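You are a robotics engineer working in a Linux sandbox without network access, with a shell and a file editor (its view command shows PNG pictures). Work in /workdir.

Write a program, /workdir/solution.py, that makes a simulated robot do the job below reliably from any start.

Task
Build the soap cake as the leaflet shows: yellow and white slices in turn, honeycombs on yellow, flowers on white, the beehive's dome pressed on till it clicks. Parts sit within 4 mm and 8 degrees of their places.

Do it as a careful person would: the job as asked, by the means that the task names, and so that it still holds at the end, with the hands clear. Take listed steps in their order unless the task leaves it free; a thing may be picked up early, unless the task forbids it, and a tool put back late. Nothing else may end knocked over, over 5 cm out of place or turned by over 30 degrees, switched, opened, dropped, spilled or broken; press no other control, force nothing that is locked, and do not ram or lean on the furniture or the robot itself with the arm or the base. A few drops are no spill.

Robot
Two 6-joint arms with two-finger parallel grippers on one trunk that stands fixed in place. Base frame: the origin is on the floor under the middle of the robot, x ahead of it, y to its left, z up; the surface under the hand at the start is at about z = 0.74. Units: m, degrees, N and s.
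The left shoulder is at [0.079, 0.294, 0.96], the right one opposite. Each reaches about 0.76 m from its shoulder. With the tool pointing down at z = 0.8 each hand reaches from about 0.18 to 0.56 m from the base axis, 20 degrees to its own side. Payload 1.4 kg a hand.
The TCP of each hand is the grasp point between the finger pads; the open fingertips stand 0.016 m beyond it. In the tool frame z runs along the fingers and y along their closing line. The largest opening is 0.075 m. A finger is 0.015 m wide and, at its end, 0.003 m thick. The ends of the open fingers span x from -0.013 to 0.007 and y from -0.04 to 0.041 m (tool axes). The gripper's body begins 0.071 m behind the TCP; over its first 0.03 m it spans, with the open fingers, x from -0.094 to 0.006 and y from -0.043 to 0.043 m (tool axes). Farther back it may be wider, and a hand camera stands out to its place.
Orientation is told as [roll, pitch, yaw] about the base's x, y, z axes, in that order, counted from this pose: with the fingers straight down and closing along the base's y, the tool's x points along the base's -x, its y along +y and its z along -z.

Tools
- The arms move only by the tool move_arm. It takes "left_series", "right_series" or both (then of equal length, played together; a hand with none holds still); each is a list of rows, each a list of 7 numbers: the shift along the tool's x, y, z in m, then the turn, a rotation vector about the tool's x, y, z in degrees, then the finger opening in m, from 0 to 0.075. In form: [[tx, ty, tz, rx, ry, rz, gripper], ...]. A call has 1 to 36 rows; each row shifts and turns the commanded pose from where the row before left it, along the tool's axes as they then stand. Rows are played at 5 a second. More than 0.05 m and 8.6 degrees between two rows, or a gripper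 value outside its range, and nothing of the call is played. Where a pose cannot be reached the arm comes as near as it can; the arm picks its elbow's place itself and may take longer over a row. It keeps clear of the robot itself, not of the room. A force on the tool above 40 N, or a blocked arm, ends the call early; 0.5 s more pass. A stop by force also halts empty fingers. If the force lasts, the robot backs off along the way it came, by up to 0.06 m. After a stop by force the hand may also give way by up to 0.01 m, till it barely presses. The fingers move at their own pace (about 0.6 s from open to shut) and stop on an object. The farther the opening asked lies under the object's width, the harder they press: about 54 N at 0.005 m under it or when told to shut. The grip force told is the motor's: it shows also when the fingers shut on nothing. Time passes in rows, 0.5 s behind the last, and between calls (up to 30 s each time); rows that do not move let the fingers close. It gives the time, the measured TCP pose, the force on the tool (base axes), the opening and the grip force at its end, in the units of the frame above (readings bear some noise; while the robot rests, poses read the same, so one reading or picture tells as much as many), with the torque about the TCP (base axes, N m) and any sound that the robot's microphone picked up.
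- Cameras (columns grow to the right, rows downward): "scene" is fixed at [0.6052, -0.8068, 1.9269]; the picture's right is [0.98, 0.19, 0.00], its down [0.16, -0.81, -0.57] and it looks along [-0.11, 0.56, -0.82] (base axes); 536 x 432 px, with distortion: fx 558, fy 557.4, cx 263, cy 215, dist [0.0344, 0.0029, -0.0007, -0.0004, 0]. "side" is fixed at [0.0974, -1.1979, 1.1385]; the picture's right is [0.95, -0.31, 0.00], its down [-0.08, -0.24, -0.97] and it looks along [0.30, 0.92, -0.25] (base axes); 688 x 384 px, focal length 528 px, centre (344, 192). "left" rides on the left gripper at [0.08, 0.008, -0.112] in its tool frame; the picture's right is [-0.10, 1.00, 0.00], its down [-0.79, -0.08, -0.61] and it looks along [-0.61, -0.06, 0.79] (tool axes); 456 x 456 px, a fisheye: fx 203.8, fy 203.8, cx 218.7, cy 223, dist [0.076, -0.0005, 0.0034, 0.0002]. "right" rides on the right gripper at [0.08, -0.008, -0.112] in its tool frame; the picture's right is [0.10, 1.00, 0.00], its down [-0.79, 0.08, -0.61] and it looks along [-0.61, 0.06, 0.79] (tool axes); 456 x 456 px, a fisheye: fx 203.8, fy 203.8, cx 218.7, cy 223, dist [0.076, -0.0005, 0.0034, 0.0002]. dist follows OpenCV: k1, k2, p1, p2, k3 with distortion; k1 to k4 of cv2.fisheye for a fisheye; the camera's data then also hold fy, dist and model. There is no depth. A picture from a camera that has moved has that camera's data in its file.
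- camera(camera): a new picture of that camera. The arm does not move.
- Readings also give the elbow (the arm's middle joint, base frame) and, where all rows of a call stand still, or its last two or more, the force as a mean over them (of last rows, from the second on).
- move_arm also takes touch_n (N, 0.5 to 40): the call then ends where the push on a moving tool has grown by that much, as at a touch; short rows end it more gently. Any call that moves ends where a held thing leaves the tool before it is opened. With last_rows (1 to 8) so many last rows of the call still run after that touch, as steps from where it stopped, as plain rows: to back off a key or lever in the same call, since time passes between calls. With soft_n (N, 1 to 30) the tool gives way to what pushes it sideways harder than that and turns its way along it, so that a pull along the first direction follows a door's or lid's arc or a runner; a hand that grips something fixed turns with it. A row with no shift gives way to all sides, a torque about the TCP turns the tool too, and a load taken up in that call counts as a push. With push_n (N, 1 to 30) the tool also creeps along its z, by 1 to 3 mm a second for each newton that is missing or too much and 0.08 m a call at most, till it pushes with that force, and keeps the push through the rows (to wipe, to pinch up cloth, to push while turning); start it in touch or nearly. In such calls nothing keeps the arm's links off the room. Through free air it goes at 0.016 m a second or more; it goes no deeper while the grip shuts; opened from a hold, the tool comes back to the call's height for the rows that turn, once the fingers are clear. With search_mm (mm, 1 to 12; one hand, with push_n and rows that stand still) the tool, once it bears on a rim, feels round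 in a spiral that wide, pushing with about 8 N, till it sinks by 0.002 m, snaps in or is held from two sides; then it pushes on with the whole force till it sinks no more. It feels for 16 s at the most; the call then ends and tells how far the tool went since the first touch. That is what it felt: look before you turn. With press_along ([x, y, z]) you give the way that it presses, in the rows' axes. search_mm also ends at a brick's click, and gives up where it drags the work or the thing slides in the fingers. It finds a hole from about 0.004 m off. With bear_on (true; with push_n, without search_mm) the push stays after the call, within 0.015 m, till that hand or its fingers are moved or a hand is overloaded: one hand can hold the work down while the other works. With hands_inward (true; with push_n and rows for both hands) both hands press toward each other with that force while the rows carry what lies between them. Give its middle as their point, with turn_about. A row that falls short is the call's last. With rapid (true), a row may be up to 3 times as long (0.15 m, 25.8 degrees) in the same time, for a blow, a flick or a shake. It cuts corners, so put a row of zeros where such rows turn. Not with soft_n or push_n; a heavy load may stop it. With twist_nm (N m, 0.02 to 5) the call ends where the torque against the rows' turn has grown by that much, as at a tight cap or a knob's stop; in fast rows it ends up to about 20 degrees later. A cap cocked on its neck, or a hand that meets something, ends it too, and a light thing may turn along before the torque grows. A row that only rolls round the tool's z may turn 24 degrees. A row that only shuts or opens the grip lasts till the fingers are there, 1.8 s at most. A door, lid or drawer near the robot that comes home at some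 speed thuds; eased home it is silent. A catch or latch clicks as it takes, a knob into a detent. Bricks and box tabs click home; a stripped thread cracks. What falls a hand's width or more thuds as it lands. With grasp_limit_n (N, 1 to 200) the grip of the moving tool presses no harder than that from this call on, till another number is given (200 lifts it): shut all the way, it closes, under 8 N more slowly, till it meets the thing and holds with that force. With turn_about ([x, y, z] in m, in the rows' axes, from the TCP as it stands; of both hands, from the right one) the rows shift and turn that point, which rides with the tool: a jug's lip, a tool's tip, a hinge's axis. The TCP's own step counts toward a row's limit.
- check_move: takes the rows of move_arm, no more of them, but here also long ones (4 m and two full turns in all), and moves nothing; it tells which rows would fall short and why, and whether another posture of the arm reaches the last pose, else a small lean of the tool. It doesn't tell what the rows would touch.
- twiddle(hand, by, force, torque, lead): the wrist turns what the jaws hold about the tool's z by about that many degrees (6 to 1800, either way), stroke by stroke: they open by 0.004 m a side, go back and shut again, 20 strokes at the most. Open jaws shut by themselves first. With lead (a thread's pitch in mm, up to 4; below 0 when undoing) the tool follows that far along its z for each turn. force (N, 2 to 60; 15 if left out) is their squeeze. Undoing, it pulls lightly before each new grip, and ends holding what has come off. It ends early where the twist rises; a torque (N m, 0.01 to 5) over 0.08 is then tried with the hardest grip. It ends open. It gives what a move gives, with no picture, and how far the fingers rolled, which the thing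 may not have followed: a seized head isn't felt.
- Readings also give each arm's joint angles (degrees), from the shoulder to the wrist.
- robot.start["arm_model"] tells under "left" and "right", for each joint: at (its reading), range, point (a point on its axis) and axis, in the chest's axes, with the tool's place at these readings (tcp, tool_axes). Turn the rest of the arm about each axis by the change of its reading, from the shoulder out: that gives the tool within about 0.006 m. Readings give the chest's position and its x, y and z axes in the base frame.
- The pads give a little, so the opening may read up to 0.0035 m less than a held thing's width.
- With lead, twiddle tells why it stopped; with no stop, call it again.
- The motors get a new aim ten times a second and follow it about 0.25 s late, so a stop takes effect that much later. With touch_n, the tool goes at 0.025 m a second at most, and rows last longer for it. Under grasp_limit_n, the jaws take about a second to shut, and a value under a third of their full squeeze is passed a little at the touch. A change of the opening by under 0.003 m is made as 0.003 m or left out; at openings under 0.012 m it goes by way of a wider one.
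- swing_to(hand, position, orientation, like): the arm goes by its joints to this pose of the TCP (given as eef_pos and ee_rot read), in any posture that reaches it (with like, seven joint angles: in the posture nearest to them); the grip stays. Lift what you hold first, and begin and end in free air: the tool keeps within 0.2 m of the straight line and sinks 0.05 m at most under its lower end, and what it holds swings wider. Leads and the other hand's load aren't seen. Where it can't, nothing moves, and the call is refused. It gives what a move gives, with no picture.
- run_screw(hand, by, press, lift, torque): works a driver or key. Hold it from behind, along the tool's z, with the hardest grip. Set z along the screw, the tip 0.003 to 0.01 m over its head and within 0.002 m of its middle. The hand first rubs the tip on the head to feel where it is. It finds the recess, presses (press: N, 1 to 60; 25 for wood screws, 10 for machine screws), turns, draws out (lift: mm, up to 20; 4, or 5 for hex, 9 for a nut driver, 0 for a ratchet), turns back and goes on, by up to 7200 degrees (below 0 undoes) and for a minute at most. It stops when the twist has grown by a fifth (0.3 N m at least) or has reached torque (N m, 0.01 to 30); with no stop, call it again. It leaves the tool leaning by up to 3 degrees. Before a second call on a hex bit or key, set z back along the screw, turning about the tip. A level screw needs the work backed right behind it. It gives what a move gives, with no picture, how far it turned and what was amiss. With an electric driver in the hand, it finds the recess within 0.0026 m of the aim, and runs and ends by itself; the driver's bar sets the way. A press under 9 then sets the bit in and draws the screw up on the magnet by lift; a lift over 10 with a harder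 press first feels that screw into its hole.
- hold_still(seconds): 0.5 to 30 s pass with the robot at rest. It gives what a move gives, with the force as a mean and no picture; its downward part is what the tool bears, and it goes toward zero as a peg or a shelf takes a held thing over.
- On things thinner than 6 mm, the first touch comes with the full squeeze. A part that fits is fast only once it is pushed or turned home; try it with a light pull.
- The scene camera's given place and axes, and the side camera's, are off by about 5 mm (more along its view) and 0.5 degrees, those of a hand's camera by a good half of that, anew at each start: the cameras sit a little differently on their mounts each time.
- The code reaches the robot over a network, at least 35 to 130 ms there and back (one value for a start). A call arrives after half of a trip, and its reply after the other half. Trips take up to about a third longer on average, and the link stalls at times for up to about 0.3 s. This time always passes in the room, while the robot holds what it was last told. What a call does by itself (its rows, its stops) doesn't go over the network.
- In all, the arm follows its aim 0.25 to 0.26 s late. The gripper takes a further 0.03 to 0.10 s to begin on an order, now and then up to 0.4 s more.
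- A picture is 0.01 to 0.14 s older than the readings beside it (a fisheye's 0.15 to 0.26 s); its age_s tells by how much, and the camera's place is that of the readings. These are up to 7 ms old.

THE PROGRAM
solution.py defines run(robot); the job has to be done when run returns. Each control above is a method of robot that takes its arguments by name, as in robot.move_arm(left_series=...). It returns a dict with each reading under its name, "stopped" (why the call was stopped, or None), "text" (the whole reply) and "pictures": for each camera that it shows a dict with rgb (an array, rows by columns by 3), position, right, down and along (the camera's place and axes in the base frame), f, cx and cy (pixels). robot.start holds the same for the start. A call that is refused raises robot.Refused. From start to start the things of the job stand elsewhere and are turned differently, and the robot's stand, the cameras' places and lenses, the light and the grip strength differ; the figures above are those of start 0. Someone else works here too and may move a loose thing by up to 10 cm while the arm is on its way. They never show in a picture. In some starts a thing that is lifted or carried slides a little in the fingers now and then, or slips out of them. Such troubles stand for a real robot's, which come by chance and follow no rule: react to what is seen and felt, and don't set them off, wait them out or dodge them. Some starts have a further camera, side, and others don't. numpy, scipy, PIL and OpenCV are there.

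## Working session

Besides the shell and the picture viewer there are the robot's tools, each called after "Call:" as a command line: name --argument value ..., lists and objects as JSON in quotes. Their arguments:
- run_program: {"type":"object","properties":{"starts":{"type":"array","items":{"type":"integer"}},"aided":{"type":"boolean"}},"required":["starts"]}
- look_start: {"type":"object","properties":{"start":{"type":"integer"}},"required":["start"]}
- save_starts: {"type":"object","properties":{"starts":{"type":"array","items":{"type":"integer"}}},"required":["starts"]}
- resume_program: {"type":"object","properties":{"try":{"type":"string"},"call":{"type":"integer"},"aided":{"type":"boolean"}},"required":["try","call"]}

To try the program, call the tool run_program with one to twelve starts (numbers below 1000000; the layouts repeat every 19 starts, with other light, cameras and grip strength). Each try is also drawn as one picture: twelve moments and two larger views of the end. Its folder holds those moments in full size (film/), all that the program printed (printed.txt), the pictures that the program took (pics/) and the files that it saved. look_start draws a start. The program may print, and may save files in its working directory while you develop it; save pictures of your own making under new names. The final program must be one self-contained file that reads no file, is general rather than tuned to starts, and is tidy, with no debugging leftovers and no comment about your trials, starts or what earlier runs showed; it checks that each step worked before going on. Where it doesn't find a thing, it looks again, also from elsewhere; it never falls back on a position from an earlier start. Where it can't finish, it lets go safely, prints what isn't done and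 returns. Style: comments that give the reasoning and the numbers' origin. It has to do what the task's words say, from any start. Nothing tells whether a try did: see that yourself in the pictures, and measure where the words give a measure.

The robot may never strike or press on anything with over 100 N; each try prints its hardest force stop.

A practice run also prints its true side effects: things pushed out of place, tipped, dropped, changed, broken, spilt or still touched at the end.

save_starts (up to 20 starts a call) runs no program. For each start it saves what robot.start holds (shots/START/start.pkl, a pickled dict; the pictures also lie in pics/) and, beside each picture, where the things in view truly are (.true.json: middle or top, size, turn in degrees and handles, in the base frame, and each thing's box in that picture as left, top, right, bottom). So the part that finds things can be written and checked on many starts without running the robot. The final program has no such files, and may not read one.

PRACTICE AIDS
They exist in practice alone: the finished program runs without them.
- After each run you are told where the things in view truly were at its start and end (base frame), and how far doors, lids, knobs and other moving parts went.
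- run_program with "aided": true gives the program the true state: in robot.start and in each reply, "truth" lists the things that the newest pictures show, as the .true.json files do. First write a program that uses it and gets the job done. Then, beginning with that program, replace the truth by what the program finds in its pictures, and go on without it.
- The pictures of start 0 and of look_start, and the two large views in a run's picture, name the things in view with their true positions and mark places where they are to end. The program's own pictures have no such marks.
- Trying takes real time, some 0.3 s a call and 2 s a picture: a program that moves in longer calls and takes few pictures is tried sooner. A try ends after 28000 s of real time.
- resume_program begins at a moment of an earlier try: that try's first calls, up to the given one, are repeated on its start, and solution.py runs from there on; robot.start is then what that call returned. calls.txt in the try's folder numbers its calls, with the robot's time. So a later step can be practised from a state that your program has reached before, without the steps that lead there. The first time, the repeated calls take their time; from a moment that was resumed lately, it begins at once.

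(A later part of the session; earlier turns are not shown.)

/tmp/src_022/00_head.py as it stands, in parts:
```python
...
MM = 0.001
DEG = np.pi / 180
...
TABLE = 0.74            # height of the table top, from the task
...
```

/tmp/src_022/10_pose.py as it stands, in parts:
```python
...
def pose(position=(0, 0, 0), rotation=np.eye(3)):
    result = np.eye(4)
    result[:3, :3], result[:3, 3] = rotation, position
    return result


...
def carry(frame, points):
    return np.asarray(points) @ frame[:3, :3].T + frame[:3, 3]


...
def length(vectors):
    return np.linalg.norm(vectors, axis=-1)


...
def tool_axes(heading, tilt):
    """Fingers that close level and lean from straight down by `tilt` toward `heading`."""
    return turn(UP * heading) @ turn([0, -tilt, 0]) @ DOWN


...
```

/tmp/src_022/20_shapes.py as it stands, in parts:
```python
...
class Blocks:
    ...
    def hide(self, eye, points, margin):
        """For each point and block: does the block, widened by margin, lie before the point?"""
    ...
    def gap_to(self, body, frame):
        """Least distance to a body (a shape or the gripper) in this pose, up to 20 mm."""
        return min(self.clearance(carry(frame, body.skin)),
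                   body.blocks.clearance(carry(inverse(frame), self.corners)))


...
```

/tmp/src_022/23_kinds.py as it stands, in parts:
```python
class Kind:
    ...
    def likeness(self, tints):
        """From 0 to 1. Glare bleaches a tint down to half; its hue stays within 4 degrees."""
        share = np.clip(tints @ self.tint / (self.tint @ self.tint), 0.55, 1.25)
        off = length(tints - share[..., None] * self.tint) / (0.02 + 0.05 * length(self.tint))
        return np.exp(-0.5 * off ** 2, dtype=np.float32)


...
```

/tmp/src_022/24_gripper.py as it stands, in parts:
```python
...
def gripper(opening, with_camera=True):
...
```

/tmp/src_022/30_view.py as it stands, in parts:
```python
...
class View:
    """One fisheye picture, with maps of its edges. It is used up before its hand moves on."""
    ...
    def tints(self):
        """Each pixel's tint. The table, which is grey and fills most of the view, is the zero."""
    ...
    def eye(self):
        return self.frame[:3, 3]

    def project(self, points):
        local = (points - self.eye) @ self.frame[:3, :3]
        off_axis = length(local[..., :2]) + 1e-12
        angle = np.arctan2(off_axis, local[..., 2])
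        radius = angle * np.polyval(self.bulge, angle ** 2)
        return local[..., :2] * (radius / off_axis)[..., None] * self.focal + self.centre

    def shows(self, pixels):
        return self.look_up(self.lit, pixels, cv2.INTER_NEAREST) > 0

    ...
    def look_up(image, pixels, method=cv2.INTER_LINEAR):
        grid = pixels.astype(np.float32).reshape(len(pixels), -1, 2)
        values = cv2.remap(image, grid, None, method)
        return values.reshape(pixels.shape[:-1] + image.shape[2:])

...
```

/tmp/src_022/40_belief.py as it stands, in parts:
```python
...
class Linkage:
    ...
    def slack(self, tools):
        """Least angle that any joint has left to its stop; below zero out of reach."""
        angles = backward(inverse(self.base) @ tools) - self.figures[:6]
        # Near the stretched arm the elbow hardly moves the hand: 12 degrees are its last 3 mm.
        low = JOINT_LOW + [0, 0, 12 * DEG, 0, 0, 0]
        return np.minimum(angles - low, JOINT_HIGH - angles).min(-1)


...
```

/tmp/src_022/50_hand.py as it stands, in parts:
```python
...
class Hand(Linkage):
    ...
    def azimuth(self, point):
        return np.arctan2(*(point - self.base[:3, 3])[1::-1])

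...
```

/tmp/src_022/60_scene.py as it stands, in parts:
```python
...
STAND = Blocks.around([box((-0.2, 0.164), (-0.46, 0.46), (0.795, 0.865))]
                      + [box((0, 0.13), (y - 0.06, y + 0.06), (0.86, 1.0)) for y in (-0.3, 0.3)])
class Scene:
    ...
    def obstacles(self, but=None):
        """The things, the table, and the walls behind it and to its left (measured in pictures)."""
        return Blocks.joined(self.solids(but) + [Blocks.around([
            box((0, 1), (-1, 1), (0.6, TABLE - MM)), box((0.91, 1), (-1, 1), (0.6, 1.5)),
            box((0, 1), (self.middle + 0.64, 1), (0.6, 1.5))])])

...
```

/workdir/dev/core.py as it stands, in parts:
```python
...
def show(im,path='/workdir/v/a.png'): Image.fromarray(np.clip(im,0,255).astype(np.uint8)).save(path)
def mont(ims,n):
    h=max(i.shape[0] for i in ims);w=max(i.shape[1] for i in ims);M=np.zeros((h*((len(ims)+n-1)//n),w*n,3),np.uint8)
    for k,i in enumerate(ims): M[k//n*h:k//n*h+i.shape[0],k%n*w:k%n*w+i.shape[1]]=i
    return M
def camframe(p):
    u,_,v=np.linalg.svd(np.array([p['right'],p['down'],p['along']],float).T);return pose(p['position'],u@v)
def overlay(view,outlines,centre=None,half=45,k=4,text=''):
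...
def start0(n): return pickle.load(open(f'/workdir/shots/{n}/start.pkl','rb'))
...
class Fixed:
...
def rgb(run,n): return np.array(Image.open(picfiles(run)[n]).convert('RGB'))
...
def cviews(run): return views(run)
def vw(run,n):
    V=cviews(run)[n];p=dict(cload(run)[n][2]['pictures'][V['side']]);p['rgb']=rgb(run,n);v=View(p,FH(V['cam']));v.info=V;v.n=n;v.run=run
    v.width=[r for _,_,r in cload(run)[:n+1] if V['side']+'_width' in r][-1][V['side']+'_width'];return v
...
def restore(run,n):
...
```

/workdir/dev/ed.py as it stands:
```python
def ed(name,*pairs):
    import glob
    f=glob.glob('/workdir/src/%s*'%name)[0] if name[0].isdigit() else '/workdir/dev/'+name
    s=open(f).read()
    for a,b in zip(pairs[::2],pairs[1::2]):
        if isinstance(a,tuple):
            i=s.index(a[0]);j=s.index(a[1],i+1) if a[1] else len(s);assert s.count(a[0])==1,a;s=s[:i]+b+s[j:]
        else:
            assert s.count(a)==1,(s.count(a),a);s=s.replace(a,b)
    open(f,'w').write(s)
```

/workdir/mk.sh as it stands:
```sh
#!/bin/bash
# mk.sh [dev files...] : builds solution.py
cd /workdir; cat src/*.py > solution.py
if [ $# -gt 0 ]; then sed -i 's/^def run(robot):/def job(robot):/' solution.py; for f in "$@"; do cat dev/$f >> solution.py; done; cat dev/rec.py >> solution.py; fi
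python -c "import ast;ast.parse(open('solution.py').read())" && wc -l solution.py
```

View /workdir/runs/022_start96/film.png

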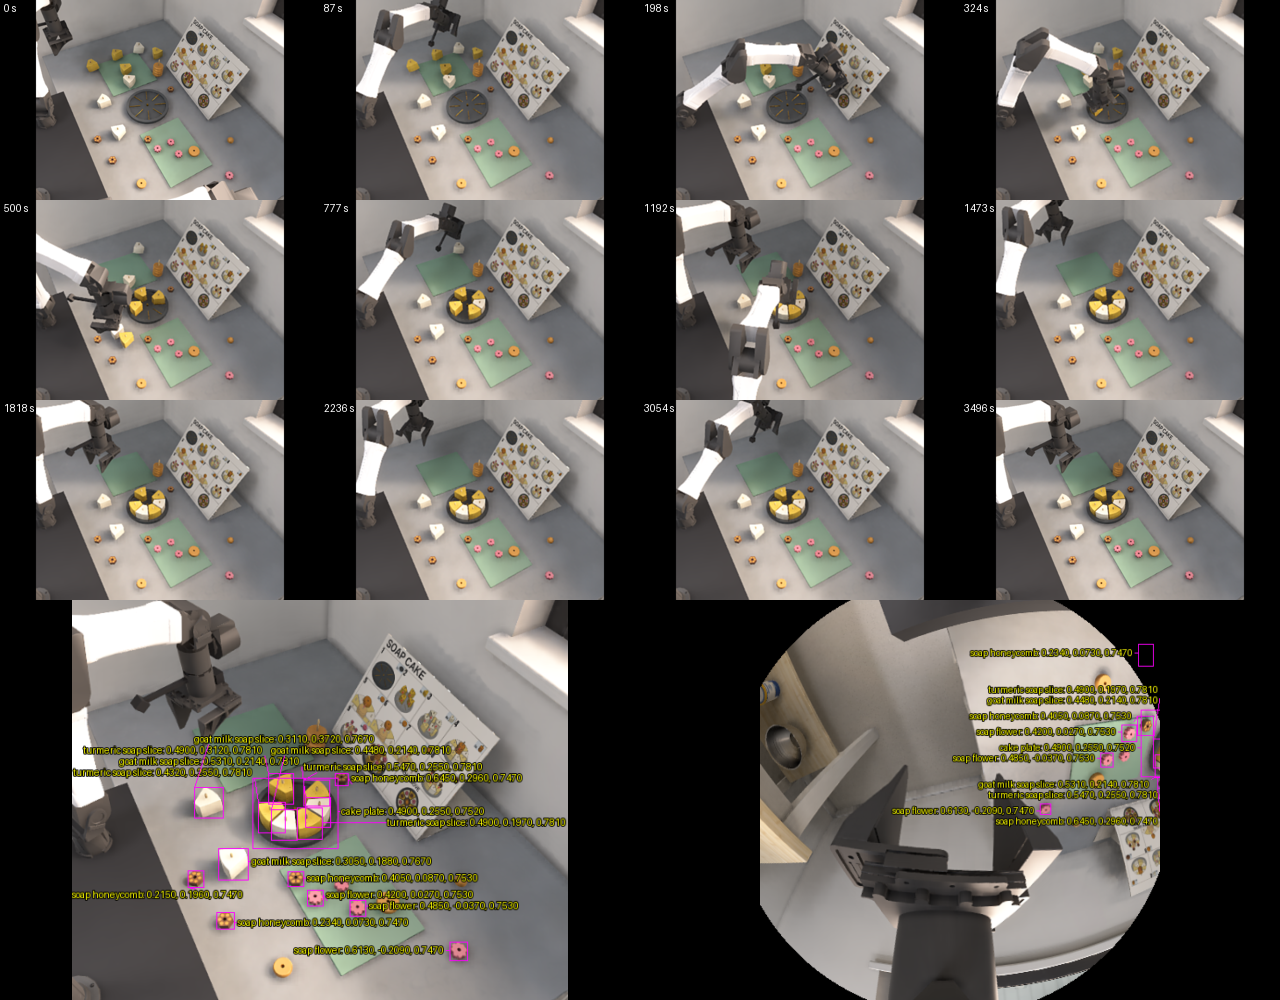

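```bash
cd /workdir && cat src/30_view.py src/35_topmap.py && cd dev && cat > w9.py <<'E'
from core import *
run='022_start96';V=cviews(run);ims=[]
for P in ([.303,.19,.78],[.303,.38,.78],[.295,-.062,.75]):
    c=[]
    for n in V:
        if n>98: break
        v=vw(run,n);px=v.project(np.array([P]))[0]
        if length(px-[222,190])<110: c.append((length(v.eye-P),n,px))
    for _,n,px in sorted(c,key=lambda a:a[0])[:4]:
        v=vw(run,n);x,y=px.astype(int)
        ims.append(overlay(v,[],px,50,3,'%d %s'%(n,v.rgb[y+4,x+4])))
show(mont(ims,4))
E
python w9.py
```

```text
# ---------------------------------------------------------------------------------------------
# Pictures from the hand cameras
# ---------------------------------------------------------------------------------------------

class View:
    """One fisheye picture, with maps of its edges. It is used up before its hand moves on."""
    ZOOM = 2        # edges are looked up in an enlarged picture, to find them between pixels

    def __init__(self, picture, hand):
        self.rgb, self.hand = picture["rgb"], hand
        self.focal = np.array([picture["f"], picture["fy"]])
        self.centre = np.array([picture["cx"], picture["cy"]])
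        self.bulge = np.r_[picture["dist"][3::-1], 1.0]
        image = self.rgb.astype(np.float32) / 255
        self.colour = cv2.GaussianBlur(image, (0, 0), 0.8)
        # The lens leaves the corners black; their border is no edge of any thing.
        lit = cv2.GaussianBlur(image.max(2), (0, 0), 1.0) > 0.035
        spans = cv2.convexHull(np.argwhere(lit)[:, ::-1].astype(np.int32))
        self.lit = cv2.erode(cv2.fillConvexPoly(np.zeros(lit.shape, np.uint8), spans, 1),
                             np.ones((11, 11), np.uint8), borderValue=0)
        large = cv2.resize(image, None, fx=self.ZOOM, fy=self.ZOOM, interpolation=cv2.INTER_CUBIC)
        large = cv2.GaussianBlur(large, (0, 0), 0.6 * self.ZOOM)
        across = cv2.Sobel(large, cv2.CV_32F, 1, 0, scale=self.ZOOM / 8)
        down = cv2.Sobel(large, cv2.CV_32F, 0, 1, scale=self.ZOOM / 8)
        gold = (large[..., 0] - large[..., 2]) / (large.sum(2) + 0.1)
        gold = cv2.GaussianBlur(gold, (0, 0), self.ZOOM) - cv2.blur(gold, (31, 31))
        self.maps = np.dstack([(across * across).sum(2), (across * down).sum(2),
                               (down * down).sum(2), gold])
        # Most of a picture is bare table, so the median slope is the camera's grain.
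        slopes = np.sqrt(self.maps[::4, ::4, 0] + self.maps[::4, ::4, 2])
        self.grain = max(2.0 * np.median(slopes[self.lit[::2, ::2] > 0]), 0.008)

    def tints(self):
        """Each pixel's tint. The table, which is grey and fills most of the view, is the zero."""
        tints = -np.diff(np.log(self.colour + 0.01), axis=2)
        grid = np.mgrid[0.2:0.66:0.01, -0.5:0.5:0.01, TABLE:1].reshape(3, -1).T
        pixels = self.project(grid)
        samples = self.look_up(tints, pixels)
        grey = (self.shows(pixels) & (pixels[:, 1] < 200) & (length(samples) < 0.15)
                & (self.look_up(self.colour, pixels)[:, 1] > 0.2))
        if grey.sum() > 100:
            self.hand.grey = np.median(samples[grey], 0)
        return tints - self.hand.grey

    @property
    def frame(self):
        return self.hand.camera

    @property
    def eye(self):
        return self.frame[:3, 3]

    def project(self, points):
        local = (points - self.eye) @ self.frame[:3, :3]
        off_axis = length(local[..., :2]) + 1e-12
        angle = np.arctan2(off_axis, local[..., 2])
        radius = angle * np.polyval(self.bulge, angle ** 2)
        return local[..., :2] * (radius / off_axis)[..., None] * self.focal + self.centre

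    def shows(self, pixels):
        return self.look_up(self.lit, pixels, cv2.INTER_NEAREST) > 0

    @staticmethod
    def look_up(image, pixels, method=cv2.INTER_LINEAR):
        grid = pixels.astype(np.float32).reshape(len(pixels), -1, 2)
        values = cv2.remap(image, grid, None, method)
        return values.reshape(pixels.shape[:-1] + image.shape[2:])

    def strength(self, pixels, normals, ridge):
        """How clear an edge with this normal (or a gold ridge) is at each pixel; 1 is faint."""
        xx, xy, yy, gold = np.moveaxis(self.look_up(self.maps, (pixels + 0.5) * self.ZOOM - 0.5),
                                       -1, 0)
        nx, ny = normals.astype(np.float32).T[..., None]
        across = np.maximum(xx * nx * nx + 2 * xy * nx * ny + yy * ny * ny, 0)
        step = np.sqrt(across) - 0.7 * np.sqrt(np.maximum(xx + yy - across, 0))
        return np.maximum(np.where(ridge[:, None], gold / 0.025, step / self.grain), 0)


class Outline:
    """The edge samples of a shape that a view should show."""
    WORTH = 10      # the errors of one edge's samples go together: so many count as independent
    BLUR = 0.25     # pixels, the error of such a sample

    def __init__(self, view, shape, frame, others=None):
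        self.view, self.shape = view, shape
        eye = carry(inverse(frame), view.eye)
        toward = unit(eye - shape.points)
        facing = np.stack([(toward * shape.left).sum(1), (toward * shape.right).sum(1)])
        count = (facing > 0).sum(0)
        keep = np.where(shape.need == 0, count == 1, count >= shape.need)
        keep &= (shape.need == 0) | (facing.max(0) > 0.12)      # not on a face seen edge-on
        if shape.blocks is not None:
            hidden = shape.blocks.hide(eye, shape.points[keep], 0.3 * MM)
            keep[keep] = ~(hidden & (shape.own[keep, None] != np.arange(hidden.shape[1]))).any(1)
        self.take(np.flatnonzero(keep), frame)
        self.whole = self.weights.sum()
        keep = view.shows(self.pixels) if len(self.index) else np.zeros(0, bool)
        if others is not None:
            keep &= ~others.hide(view.eye, carry(frame, self.points), 1.2 * MM).any(1)
        self.take(self.index[keep], frame)
        self.size = self.weights.sum()      # length in pixels

    def take(self, index, frame):
        self.index, self.points = index, self.shape.points[index]
        self.ridge = self.shape.ridge[index]
        self.place(frame)

    def place(self, frame):
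        self.world = carry(frame, self.points)
        self.pixels = self.view.project(self.world)
        steps = self.view.project(self.world + self.shape.steps[self.index] @ frame[:3, :3].T)
        steps -= self.pixels
        self.weights = np.minimum(length(steps), 4.0)
        self.normals = unit(steps[:, ::-1] * [-1, 1])

    def scores(self, shifts):
        """Share of the outline that meets an edge, for each shift in the picture."""
        some = slice(None, None, 1 + len(self.index) // 200)
        strength = self.view.strength(self.pixels[some, None] + shifts, self.normals[some],
                                      self.ridge[some])
        return self.weights[some] @ (strength / (1 + strength)) / self.weights[some].sum()

    def gaps(self, reach):
        """Distance (pixels) from each sample to the likeliest edge, and how clear that is."""
        steps = np.arange(-np.ceil(2.5 * reach + 1), np.ceil(2.5 * reach + 1) + 0.1, 0.5)
        strength = self.view.strength(
            self.pixels[:, None] + self.normals[:, None] * steps[:, None], self.normals, self.ridge)
        before, here, after = strength[:, :-2], strength[:, 1:-1], strength[:, 2:]
        clear = ((here > before) & (here >= after)) * here ** 2 / (1 + here ** 2)
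        best = (clear * np.exp(-0.5 * (steps[1:-1] / reach) ** 2)).argmax(1)
        pick = np.arange(len(best)), best
        bend = np.minimum(before[pick] - 2 * here[pick] + after[pick], -1e-6)
        between = np.clip(0.25 * (before[pick] - after[pick]) / bend, -0.25, 0.25)
        return steps[best + 1] + between, clear[pick]

    def rates(self, origin):
        """Pixels that each sample moves along its normal for a twist at the origin."""
        moved = self.view.project(self.world[:, None] + np.eye(3) * 1e-5) - self.pixels[:, None]
        slope = (moved * self.normals[:, None]).sum(-1) / 1e-5
        return np.hstack([np.cross(self.world - origin, slope), slope])


class Fit:
    """Lays a shape over a picture, starting from a pose with a known doubt (6 x 6 covariance).
    Gives the twist to the best pose, what the picture tells about it, and a score from 0 to 1."""

    def __init__(self, view, shape, frame, doubt, others=None, period=2 * np.pi):
        self.view, self.shape, self.start, self.others = view, shape, frame, others
        self.doubt = doubt + np.diag([0.2 * DEG] * 3 + [0.2 * MM] * 3) ** 2
        self.twist, self.score, self.size, self.share = np.zeros(6), 0.0, 0.0, 0.0
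        self.frame, self.oddness, self.outline = frame, 0.0, None
        outline = Outline(view, shape, frame, others)
        if outline.size > 20:
            self.search(outline, period)
            self.refine()

    def search(self, outline, period):
        """Tries all shifts in the picture that are within the doubt, for a row of turns about the
        vertical and then for a row of distances. A step moves the rim by 3 or 1.5 pixels."""
        view, middle = self.view, outline.world.mean(0)
        rates = (view.project(middle + np.eye(3) * 1e-5) - view.project(middle)).T / 1e-5
        rates = rates @ lever(middle - self.start[:3, 3])[3:]
        scatter = rates @ self.doubt @ rates.T + 0.5 * np.eye(2)
        reach = np.minimum(np.ceil(3.5 * np.sqrt(np.diag(scatter))), 22)
        shifts = np.stack(np.meshgrid(*(np.arange(-r, r + 1) for r in reach)), -1).reshape(-1, 2)
        oddness = (shifts @ np.linalg.inv(scatter) * shifts).sum(1)
        shifts, oddness = shifts[oddness < 14], oddness[oddness < 14]
        follows = self.doubt @ rates.T @ np.linalg.inv(scatter - 0.4 * np.eye(2))

        def tried(twist, odd):
            moved = outline if not twist.any() else Outline(
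                view, self.shape, nudged(self.start, twist), self.others)
            scores = (moved.scores(shifts) if moved.size > 20 else 0) - 0.006 * (oddness + odd)
            return scores.max(), twist, odd, shifts[scores.argmax()]

        def best_of(twist, odd, step, deviation, most):
            count = int(min(3 * deviation, most) + 0.4)
            return max((tried(twist + step * k, odd + (k / deviation) ** 2)
                        for k in range(-count, count + 1)), key=lambda entry: entry[0])

        span = np.ptp(outline.pixels, axis=0).max()
        yaw, farther = min(9 * DEG, 6 / span), np.r_[0, 0, 0, middle - view.eye] * 3 / span
        best = best_of(np.zeros(6), 0, np.eye(6)[2] * yaw, np.sqrt(self.doubt[2, 2]) / yaw,
                       period / 2 / yaw)
        deviation = (farther @ np.linalg.solve(self.doubt, farther)) ** -0.5
        if deviation > 0.2:
            best = best_of(*best[1:3], farther, deviation, 4)
        self.twist = best[1] + follows @ best[3]

    def paint(self, kind):
        """How well the inside of the outline has the kind's tint, on the whole."""
        middle = self.outline.pixels.mean(0)
        inside = middle + (self.outline.pixels - middle) * np.array([0.45, 0.8])[:, None, None]
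        return kind.likeness(self.view.look_up(self.view.tints, inside).mean((0, 1)))

    def refine(self):
        prior = np.linalg.inv(self.doubt)
        for step, reach in enumerate((2.0, 1.5, 1.2, 1.0, 0.8, 0.8, 0.8)):
            self.frame = nudged(self.start, self.twist)
            if step in (0, 3):
                outline = Outline(self.view, self.shape, self.frame, self.others)
                if outline.size < 20:
                    return
            outline.place(self.frame)
            gaps, clear = outline.gaps(reach)
            weights = outline.weights * clear / (1 + (gaps / (0.6 * reach)) ** 2) ** 2
            # Long outlines have more independent stretches, about as the root of their length.
            weights *= outline.WORTH / outline.BLUR ** 2 / np.sqrt(150 * outline.size)
            rates = outline.rates(self.frame[:3, 3])
            self.information = rates.T * weights @ rates
            self.pull = rates.T @ (weights * gaps) + self.information @ self.twist
            self.twist = np.linalg.solve(self.information + prior, self.pull)
        self.frame, self.outline = nudged(self.start, self.twist), outline
        self.size, self.share = outline.size, outline.size / outline.whole
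        self.score = np.average(clear * np.exp(-gaps ** 2), weights=outline.weights)
        self.score /= self.shape.crispness
        self.oddness = self.twist @ prior @ self.twist


class TopMap:
    """A picture redrawn as a map of one level above the table. A top face on that level has its
    true outline there, wherever it lies, so that it can be looked for by sliding that outline."""
    STEP = 2 * MM

    def __init__(self, view, level, middle, screens):
        # Only steep sights are of use, and the table reaches about 0.6 m to each side of the plate.
        self.view, self.screens = view, screens
        reach = 1.6 * (view.eye[2] - level)
        xs = np.arange(max(view.eye[0] - reach, 0.12), min(view.eye[0] + reach, 0.88), self.STEP)
        ys = np.arange(view.eye[1] - reach, view.eye[1] + reach, self.STEP)
        self.points = np.stack(np.meshgrid(xs, ys, [level], indexing="ij"), -1)[:, :, 0]
        pixels = view.project(self.points)
        colour = view.look_up(view.colour, pixels)
        self.usable = (view.shows(pixels) & (length(self.points - view.eye) < 1.2 * reach)
                       & (np.abs(self.points[..., 1] - middle) < 0.62))
        self.tints = view.look_up(view.tints, pixels)
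        along_x, along_y = (cv2.Sobel(colour, cv2.CV_32F, 1 - axis, axis, scale=1 / 8)
                            for axis in (1, 0))
        self.edges = []
        for x, y in circle(16)[:8].astype(np.float32):
            step = length(along_x * x + along_y * y) - 0.7 * length(along_y * x - along_x * y)
            step = np.maximum(cv2.dilate(step, np.ones((2, 2), np.uint8)), 0) / view.grain
            self.edges.append(np.pad(step / (1 + step) * self.usable, 60))
        self.edges = np.array(self.edges)

    def likely_places(self, kind, most=6):
        """Middles and yaws of the top faces that match best in tint and outline."""
        likeness = kind.likeness(self.tints)
        if kind is HIVE:    # its top hardly stands out from its side, but its side is tall
            for depth in (0.03, 0.055):
                pixels = self.view.project(self.points - UP * depth)
                likeness *= kind.likeness(self.view.look_up(self.view.tints, pixels))
        likeness = cv2.GaussianBlur(likeness, (0, 0), 0.4 * kind.inner / self.STEP)
        rows, columns = np.nonzero(self.usable & ((likeness > 0.3) | (kind is PLATE)))
        if not len(rows):
            return
        yaws = np.arange(0, 360, 10) * DEG if kind.period > np.pi else [0.0]
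        shares = np.zeros((len(yaws), len(rows)), np.float32)
        start = np.ravel_multi_index((0, rows + 60, columns + 60), self.edges.shape)
        for share, yaw in zip(shares, yaws):
            rim = kind.rim @ turn(UP * yaw)[:2, :2].T
            run = np.roll(rim, -1, 0) - np.roll(rim, 1, 0)
            normals = np.round(np.arctan2(-run[:, 0], run[:, 1]) / (np.pi / 8)).astype(int) % 8
            offsets = np.c_[normals, np.round(rim / self.STEP).astype(int)] @ self.edges.strides
            for offset in offsets // self.edges.itemsize:
                share += self.edges.take(start + offset) / len(rim)
        scores = shares.max(0) * (1 if kind is PLATE else likeness[rows, columns] ** 0.25)
        if kind is HIVE:
            scores = likeness[rows, columns]
        points = self.points[rows, columns]
        while most and scores.max() > 0.3:
            best = scores.argmax()
            scores[length(points - points[best]) < 0.9 * kind.inner] = 0
            inside = points[best] + 8 * MM * unit(points[best] - self.view.eye)
            if not self.screens.hide(self.view.eye, inside[None], MM).any():
                most -= 1
                yield points[best], yaws[shares[:, best].argmax()]
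```

View /workdir/v/a.png

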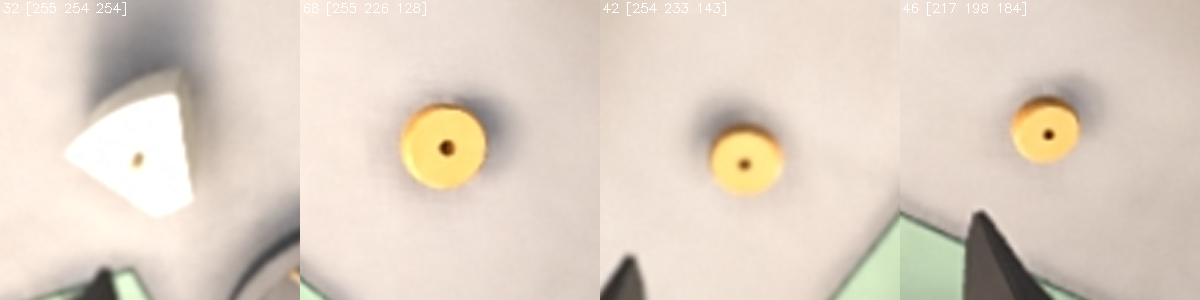

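```bash
cd /workdir; cat dev/r1.py; cat dev/x_sv.py; grep -n "tints" src/*.py | grep -v "^src/30_view.py:3[0-9]"; python - <<'E'
import sys;sys.path.insert(0,'/workdir/dev')
from core import *
V=cviews('022_start96')
for t in V[max(n for n in V if n<=98)]['things']:
    if t[0] in('flower','honeycomb','dome','big ring'): print(t[0],t[1][:3,3].round(3)*1000,t[2])
E
```

```text
from core import *
def sreplay(run,upto,verbose=True):
    log=cload(run);sc=Scene(Dummy(log[0][2]));H={h.side:h for h in sc.hands}
    for n,(name,kw,r) in enumerate(log[:upto]):
        if name=='camera':
            h=H[kw['camera']];p={**r['pictures'][h.side],'rgb':rgb(run,n)};h.take_reading(h.told_camera(p)@inverse(h.told_mount));v=View(p,h);t=time.time();sc.study(v)
            if verbose: print(n,h.side[0],h.tied,sc.plate and (sc.plate.position/MM,sc.plate.trust),bool(sc.leaflet),' '.join(''.join(str(t.trust) for t in sc.of_kind(k)) or '-' for k in PARTS),'%.1fs'%(time.time()-t))
        elif n and 'left_eef_pos' in r:
            for h in H.values(): h.take_reply(r)
            if any(r[s+'_width']<.07 for s in H): break
    return sc
if __name__=='__main__':
    run=sys.argv[1];sc=sreplay(run,int(sys.argv[2]));T=truth0(int(run.split('start')[1])%19);E=[]
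    for t in T:
        if t['name'] in KN:
            F=tframe(t);c=sc.of_kind(KN[t['name']])
            if c: b=min(c,key=lambda b:length(b.position-F[:3,3]));E.append((b.position-F[:3,3])/MM)
    print(np.array(E).round(1).tolist())
PARTS_ALL=PARTS
Builder.fill=lambda b,kind: True
src/23_kinds.py:11:    def likeness(self, tints):
src/23_kinds.py:13:        share = np.clip(tints @ self.tint / (self.tint @ self.tint), 0.55, 1.25)
src/23_kinds.py:14:        off = length(tints - share[..., None] * self.tint) / (0.02 + 0.05 * length(self.tint))
src/23_kinds.py:27:HONEY = (0.33, 0.63)        # the tints are measured in pictures, too
src/30_view.py:44:        return tints - self.hand.grey
src/30_view.py:195:        return kind.likeness(self.view.look_up(self.view.tints, inside).mean((0, 1)))
src/35_topmap.py:17:        self.tints = view.look_up(view.tints, pixels)
src/35_topmap.py:29:        likeness = kind.likeness(self.tints)
src/35_topmap.py:33:                likeness *= kind.likeness(self.view.look_up(self.view.tints, pixels))
src/60_scene.py:150:        tints = view.look_up(view.tints, around)[view.shows(around)]
src/60_scene.py:151:        green, grey = (tints[:, 0] < -0.15).any(), (length(tints) < 0.1).any()
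src/60_scene.py:206:        green = view.shows(pixels) & (view.look_up(view.tints, pixels)[:, 0] < -0.15)
big ring [550. -46. 745.] 4
dome [724. -72. 739.] 4
flower [485.  36. 746.] 4
flower [486. -28. 747.] 4
honeycomb [639. 310. 740.] 4
honeycomb [403.  95. 745.] 4
flower [420.  35. 746.] 4
flower [ 618. -197.  741.] 4
flower [ 618. -197.  741.] 4
honeycomb [639. 310. 740.] 4
honeycomb [232.  77. 739.] 3
honeycomb [211. 202. 744.] 0
```

Call:
save_starts --starts '[200,201,202,203,204,205,206,207,208,209,210,211,212,213,214,215,216,217,218,219]'

```text
shots/200: start.pkl, pics/000_scene.true.json, pics/000_right.true.json, pics/000_left.true.json, pics/000_side.true.json
shots/201: start.pkl, pics/000_scene.true.json, pics/000_right.true.json, pics/000_left.true.json, pics/000_side.true.json
shots/202: start.pkl, pics/000_scene.true.json, pics/000_right.true.json, pics/000_left.true.json, pics/000_side.true.json
shots/203: start.pkl, pics/000_scene.true.json, pics/000_right.true.json, pics/000_left.true.json, pics/000_side.true.json
shots/204: start.pkl, pics/000_scene.true.json, pics/000_right.true.json, pics/000_left.true.json, pics/000_side.true.json
shots/205: start.pkl, pics/000_scene.true.json, pics/000_right.true.json, pics/000_left.true.json, pics/000_side.true.json
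shots/206: start.pkl, pics/000_scene.true.json, pics/000_right.true.json, pics/000_left.true.json, pics/000_side.true.json
shots/207: start.pkl, pics/000_scene.true.json, pics/000_right.true.json, pics/000_left.true.json, pics/000_side.true.json
shots/208: start.pkl, pics/000_scene.true.json, pics/000_right.true.json, pics/000_left.true.json, pics/000_side.true.json
shots/209: start.pkl, pics/000_scene.true.json, pics/000_right.true.json, pics/000_left.true.json, pics/000_side.true.json
shots/210: start.pkl, pics/000_scene.true.json, pics/000_right.true.json, pics/000_left.true.json, pics/000_side.true.json
shots/211: start.pkl, pics/000_scene.true.json, pics/000_right.true.json, pics/000_left.true.json, pics/000_side.true.json
shots/212: start.pkl, pics/000_scene.true.json, pics/000_right.true.json, pics/000_left.true.json, pics/000_side.true.json
shots/213: start.pkl, pics/000_scene.true.json, pics/000_right.true.json, pics/000_left.true.json, pics/000_side.true.json
shots/214: start.pkl, pics/000_scene.true.json, pics/000_right.true.json, pics/000_left.true.json, pics/000_side.true.json
shots/215: start.pkl, pics/000_scene.true.json, pics/000_right.true.json, pics/000_left.true.json, pics/000_side.true.json
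shots/216: start.pkl, pics/000_scene.true.json, pics/000_right.true.json, pics/000_left.true.json, pics/000_side.true.json
shots/217: start.pkl, pics/000_scene.true.json, pics/000_right.true.json, pics/000_left.true.json, pics/000_side.true.json
shots/218: start.pkl, pics/000_scene.true.json, pics/000_right.true.json, pics/000_left.true.json, pics/000_side.true.json
shots/219: start.pkl, pics/000_scene.true.json, pics/000_right.true.json, pics/000_left.true.json, pics/000_side.true.json
```

Call:
save_starts --starts '[220,221,222,223,224,225,226,227,228,229,230,231,232,233,234,235,236,237,238,239]'

```text
shots/220: start.pkl, pics/000_scene.true.json, pics/000_right.true.json, pics/000_left.true.json, pics/000_side.true.json
shots/221: start.pkl, pics/000_scene.true.json, pics/000_right.true.json, pics/000_left.true.json, pics/000_side.true.json
shots/222: start.pkl, pics/000_scene.true.json, pics/000_right.true.json, pics/000_left.true.json, pics/000_side.true.json
shots/223: start.pkl, pics/000_scene.true.json, pics/000_right.true.json, pics/000_left.true.json, pics/000_side.true.json
shots/224: start.pkl, pics/000_scene.true.json, pics/000_right.true.json, pics/000_left.true.json, pics/000_side.true.json
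shots/225: start.pkl, pics/000_scene.true.json, pics/000_right.true.json, pics/000_left.true.json, pics/000_side.true.json
shots/226: start.pkl, pics/000_scene.true.json, pics/000_right.true.json, pics/000_left.true.json, pics/000_side.true.json
shots/227: start.pkl, pics/000_scene.true.json, pics/000_right.true.json, pics/000_left.true.json, pics/000_side.true.json
shots/228: start.pkl, pics/000_scene.true.json, pics/000_right.true.json, pics/000_left.true.json, pics/000_side.true.json
shots/229: start.pkl, pics/000_scene.true.json, pics/000_right.true.json, pics/000_left.true.json, pics/000_side.true.json
shots/230: start.pkl, pics/000_scene.true.json, pics/000_right.true.json, pics/000_left.true.json, pics/000_side.true.json
shots/231: start.pkl, pics/000_scene.true.json, pics/000_right.true.json, pics/000_left.true.json, pics/000_side.true.json
shots/232: start.pkl, pics/000_scene.true.json, pics/000_right.true.json, pics/000_left.true.json, pics/000_side.true.json
shots/233: start.pkl, pics/000_scene.true.json, pics/000_right.true.json, pics/000_left.true.json, pics/000_side.true.json
shots/234: start.pkl, pics/000_scene.true.json, pics/000_right.true.json, pics/000_left.true.json, pics/000_side.true.json
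shots/235: start.pkl, pics/000_scene.true.json, pics/000_right.true.json, pics/000_left.true.json, pics/000_side.true.json
shots/236: start.pkl, pics/000_scene.true.json, pics/000_right.true.json, pics/000_left.true.json, pics/000_side.true.json
shots/237: start.pkl, pics/000_scene.true.json, pics/000_right.true.json, pics/000_left.true.json, pics/000_side.true.json
shots/238: start.pkl, pics/000_scene.true.json, pics/000_right.true.json, pics/000_left.true.json, pics/000_side.true.json
shots/239: start.pkl, pics/000_scene.true.json, pics/000_right.true.json, pics/000_left.true.json, pics/000_side.true.json
```

Call:
save_starts --starts '[240,241,242,243,244,245,246,247,248,249,250,251,252,253,254,255,256,257,258,96]'

```text
shots/240: start.pkl, pics/000_scene.true.json, pics/000_right.true.json, pics/000_left.true.json, pics/000_side.true.json
shots/241: start.pkl, pics/000_scene.true.json, pics/000_right.true.json, pics/000_left.true.json, pics/000_side.true.json
shots/242: start.pkl, pics/000_scene.true.json, pics/000_right.true.json, pics/000_left.true.json, pics/000_side.true.json
shots/243: start.pkl, pics/000_scene.true.json, pics/000_right.true.json, pics/000_left.true.json, pics/000_side.true.json
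shots/244: start.pkl, pics/000_scene.true.json, pics/000_right.true.json, pics/000_left.true.json, pics/000_side.true.json
shots/245: start.pkl, pics/000_scene.true.json, pics/000_right.true.json, pics/000_left.true.json, pics/000_side.true.json
shots/246: start.pkl, pics/000_scene.true.json, pics/000_right.true.json, pics/000_left.true.json, pics/000_side.true.json
shots/247: start.pkl, pics/000_scene.true.json, pics/000_right.true.json, pics/000_left.true.json, pics/000_side.true.json
shots/248: start.pkl, pics/000_scene.true.json, pics/000_right.true.json, pics/000_left.true.json, pics/000_side.true.json
shots/249: start.pkl, pics/000_scene.true.json, pics/000_right.true.json, pics/000_left.true.json, pics/000_side.true.json
shots/250: start.pkl, pics/000_scene.true.json, pics/000_right.true.json, pics/000_left.true.json, pics/000_side.true.json
shots/251: start.pkl, pics/000_scene.true.json, pics/000_right.true.json, pics/000_left.true.json, pics/000_side.true.json
shots/252: start.pkl, pics/000_scene.true.json, pics/000_right.true.json, pics/000_left.true.json, pics/000_side.true.json
shots/253: start.pkl, pics/000_scene.true.json, pics/000_right.true.json, pics/000_left.true.json, pics/000_side.true.json
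shots/254: start.pkl, pics/000_scene.true.json, pics/000_right.true.json, pics/000_left.true.json, pics/000_side.true.json
shots/255: start.pkl, pics/000_scene.true.json, pics/000_right.true.json, pics/000_left.true.json, pics/000_side.true.json
shots/256: start.pkl, pics/000_scene.true.json, pics/000_right.true.json, pics/000_left.true.json, pics/000_side.true.json
shots/257: start.pkl, pics/000_scene.true.json, pics/000_right.true.json, pics/000_left.true.json, pics/000_side.true.json
shots/258: start.pkl, pics/000_scene.true.json, pics/000_right.true.json, pics/000_left.true.json, pics/000_side.true.json
shots/96: start.pkl, pics/000_scene.true.json, pics/000_right.true.json, pics/000_left.true.json, pics/000_side.true.json
```

```bash
cd /workdir/dev && cat > l9.py <<'E'
from core import *
ims=[]
for n in [96]+list(range(200,259)):
    im=cv2.resize(start0(n)['pictures']['scene']['rgb'][60:420,40:500],(140,110),interpolation=cv2.INTER_AREA)
    cv2.putText(im,str(n),(2,106),0,.4,(255,255,0));ims.append(im)
show(mont(ims,10))
E
python l9.py
```

```text
(no output)
```

View /workdir/v/a.png

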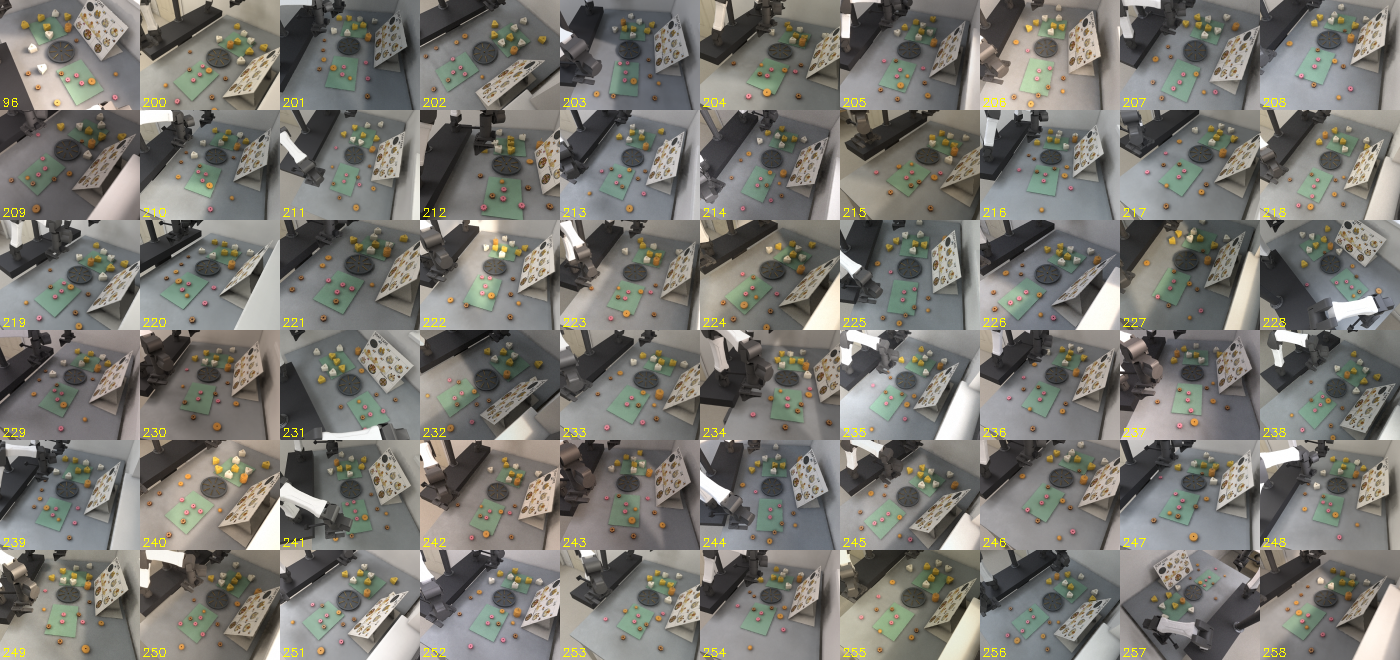

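```bash
cd /workdir/dev && cat > e9.py <<'E'
from ed import ed
ed('23',('    def likeness(self','\n\ndef traced'),'''    def likeness(self, tints):
        """From 0 to 1. Glare bleaches a tint down to half; its hue stays within 4 degrees. In the
        sun, a channel that is burnt out may truly be a third higher than it reads."""
        read, room, expected = tints[..., :2], 0.3 * tints[..., 2:], 0.8 * self.tint
        for _ in range(2):
            true = np.clip(expected, read - room[..., 1:], read + room[..., :2])
            share = np.clip(true @ self.tint / (self.tint @ self.tint), 0.55, 1.25)
            expected = share[..., None] * self.tint
        off = length(true - expected) / (0.02 + 0.05 * length(self.tint))
        return np.exp(-0.5 * off ** 2, dtype=np.float32)
''')
ed('30','''        """Each pixel's tint. The table, which is grey and fills most of the view, is the zero."""''',
'''        """Each pixel's tint, and how far its red, green and blue are burnt out. The table, which is
        grey and fills most of the view, is the tints' zero."""''',
'''        return tints - self.hand.grey
''','''        return np.dstack([tints - self.hand.grey, np.clip((self.colour - 0.95) / 0.04, 0, 1)])
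''')
ed('60','(length(tints) < 0.1).any()','(length(tints[:, :2]) < 0.1).any()',
'''        if cake_seen:
            self.plate.trust = max''','''        self.drop_twins()
        if cake_seen:
            self.plate.trust = max''',
'''    def note_mats(self''','''    def drop_twins(self):
        """A part that was found twice from afar comes out at one place when seen from near by."""
        for one, other in itertools.combinations(self.things, 2):
            if (one.kind is other.kind and length(one.position - other.position) < 8 * MM
                    and one in self.things and other in self.things):
                self.things.remove(one if other.seated or other.holder else other)

    def note_mats(self''')
E
python e9.py && python r1.py 022_start96 98 | cut -c1-150 | awk 'NR%4==0 || NR>55' | sed 's/(array.*), [0-9])//' ; cat > l9.py <<'E'
from core import *
R=[]
for n in [96]+list(range(200,259)):
    S=start0(n);r=[n]
    for s in('left','right'):
        p=S['pictures'][s];v=View(p,Fixed(camframe(p)))
        g=np.mgrid[.22:.7:.01,-.45:.5:.01,TABLE:1].reshape(3,-1).T;px=v.project(g);k=v.shows(px)&(px[:,1]<230)
        c=v.look_up(v.colour,px)[k];t=v.look_up(v.tints,px)[k][:,:2];m=length(t)<.2
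        r+=[np.percentile(c[m].max(1),[15,97])*255,np.ptp(np.percentile(t[m].sum(1),[5,95]))]
    R.append(r)
f=lambda r:'%d L %s %.2f R %s %.2f'%(r[0],r[1].astype(int),r[2],r[3].astype(int),r[4])
for r in sorted(R,key=lambda r:-max(r[1][1],r[3][1]))[:12]: print(f(r))
print()
for r in sorted(R,key=lambda r:min(r[1][1],r[3][1]))[:4]: print(f(r))
E
python l9.py
```

```text
14 r True  True 000 00 - 1 0 1 13 31200 0.9s
24 l True  True 3422 102 1 1 0 1 23 3120 0.5s
32 l True  True 4434 3131 3 1 0 1 3300 3120 0.7s
40 l True  True 4434 4231 4 4 1 2 4400 4341 0.6s
50 r True  True 4434 4331 4 4 4 3 4410 4443 0.2s
62 r True  True 4444 4341 4 4 4 4 4410 4444 0.1s
72 l True  True 4444 4441 4 4 4 4 4430 4444 0.5s
80 l True  True 4444 4441 4 4 4 4 4430 4444 0.8s
88 l True  True 4444 4442 4 4 4 4 4430 4444 0.4s
[[-4.9, 9.4, 0.5], [-3.7, 6.4, 3.5], [-3.6, 5.3, 1.1], [4.6, 11.5, 0.5], [-8.7, 6.3, 1.7], [-13.0, 6.1, 1.4], [-1.7, 7.4, -0.8], [-8.0, 10.2, 0.3], [-
96 L [193 254] 0.19 R [ 94 231] 0.14
206 L [123 220] 0.11 R [178 252] 0.07
235 L [121 245] 0.13 R [ 97 182] 0.08
240 L [148 235] 0.11 R [157 207] 0.07
237 L [ 83 208] 0.15 R [ 69 222] 0.19
233 L [114 221] 0.18 R [120 163] 0.06
226 L [ 95 135] 0.08 R [125 216] 0.12
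205 L [ 93 176] 0.13 R [100 211] 0.14
210 L [ 90 194] 0.17 R [ 93 210] 0.18
252 L [127 209] 0.14 R [127 166] 0.08
251 L [119 208] 0.16 R [123 184] 0.16
220 L [ 75 208] 0.16 R [104 181] 0.10

241 L [ 64 105] 0.17 R [ 69 114] 0.10
230 L [ 93 134] 0.13 R [ 78 112] 0.07
202 L [ 82 143] 0.15 R [ 86 126] 0.08
221 L [ 60 126] 0.19 R [101 207] 0.10
```

```bash
cd /workdir/dev && cat > w9.py <<'E'
from core import *
run='022_start96';V=cviews(run);P=np.array([.211,.202,.745])
for n in V:
    if 40<n<=98:
        v=vw(run,n);px=v.project(P[None])[0]
        if length(px-[222,150])<60: print(n,V[n]['side'],v.eye.round(3),px,'hidden by stand:',STAND.hide(v.eye,P[None],MM).any())
E
python w9.py; grep -n "def hide" -A16 ../src/20_shapes.py
```

```text
33:    def hide(self, eye, points, margin):
34-        """For each point and block: does the block, widened by margin, lie before the point?"""
35-        hidden = np.zeros((len(points), len(self.radii)), bool)
36-        sight, far = unit(points - eye), length(points - eye)
37-        along = sight @ (self.middles - eye).T
38-        aside = length(self.middles - eye) ** 2 - along ** 2
39-        near = (aside < (self.radii + margin) ** 2) & (along - self.radii < far[:, None])
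40-        ray, block = np.nonzero(near)
41-        planes = self.planes[block]
42-        height = planes[..., :3] @ eye + planes[..., 3] - margin * length(planes[..., :2])
43-        rate = (planes[..., :3] * sight[ray, None]).sum(-1) + 1e-12
44-        enters = np.where(rate < 0, -height / rate, 0).max(1)
45-        leaves = np.where(rate > 0, -height / rate, 9).min(1)
46-        hidden[ray, block] = enters < np.minimum(leaves, far[ray] - 2 * margin - MM)
47-        return hidden
48-
49-    def clearance(self, points, enough=20 * MM):
```

```bash
cd /workdir/dev && cat > w9.py <<'E'
from core import *
b=restore('022_start96',96)
h=b.hands[0]
for x,y in((.211,.202),(.2,.3),(.18,0),(.23,.3)):
    point=np.array([x,y,TABLE]);axes=tool_axes(h.azimuth(point),5*DEG);tool=pose(point-axes@[.03,0,.15],axes)
    eye=carry(tool,h.mount[:3,3]);print(x,y,eye,STAND.hide(eye,point[None],20*MM).any(),b.scene.obstacles().gap_to(gripper(75),tool),h.slack(tool)/DEG)
E
python w9.py
```

```text
Traceback (most recent call last):
  File "/workdir/dev/w9.py", line 2, in <module>
    b=restore('022_start96',96)
  File "/workdir/dev/core.py", line 99, in restore
    b=Builder(Dummy(cload(run)[0][2]));V=cviews(run)[n]
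                                         ~~~~~~~~~~~^^^
KeyError: 96
```

```bash
cd /workdir/dev && sed -i "s/'022_start96',96/'022_start96',88/" w9.py && python w9.py
```

```text
0.211 0.202 [0.16 0.25 1.  ] True -0.003262335383928833 36.709323859264565
0.2 0.3 [0.13 0.31 1.  ] True -0.011913017773541118 34.302578689513155
0.18 0 [0.16 0.07 1.  ] True 0.0115605909197799 32.638872275990025
0.23 0.3 [0.16 0.31 1.  ] False 0.0036554705340510196 36.28675628113528
```

```bash
cd /workdir/dev && cat > e9.py <<'E'
from ed import ed
ed('80','''        """Looks at a place on the table as steeply as a hand can, from over the tallest part."""
        point, obstacles, choices = np.array([x, y, TABLE]), self.scene.obstacles(), []
''','''        """Looks at a place on the table as steeply as a hand can, from over the tallest part. The
        stand leaves no room for that at x < 0.28, but from there the wide lens shows the rest."""
        point, obstacles, choices = np.array([max(x, 0.28), y, TABLE]), self.scene.obstacles(), []
''')
E
python e9.py && cd .. && ./mk.sh x_none.py && awk 'length>100' src/*.py; cp -r src /tmp/src_023
```

```text
2172 solution.py
```

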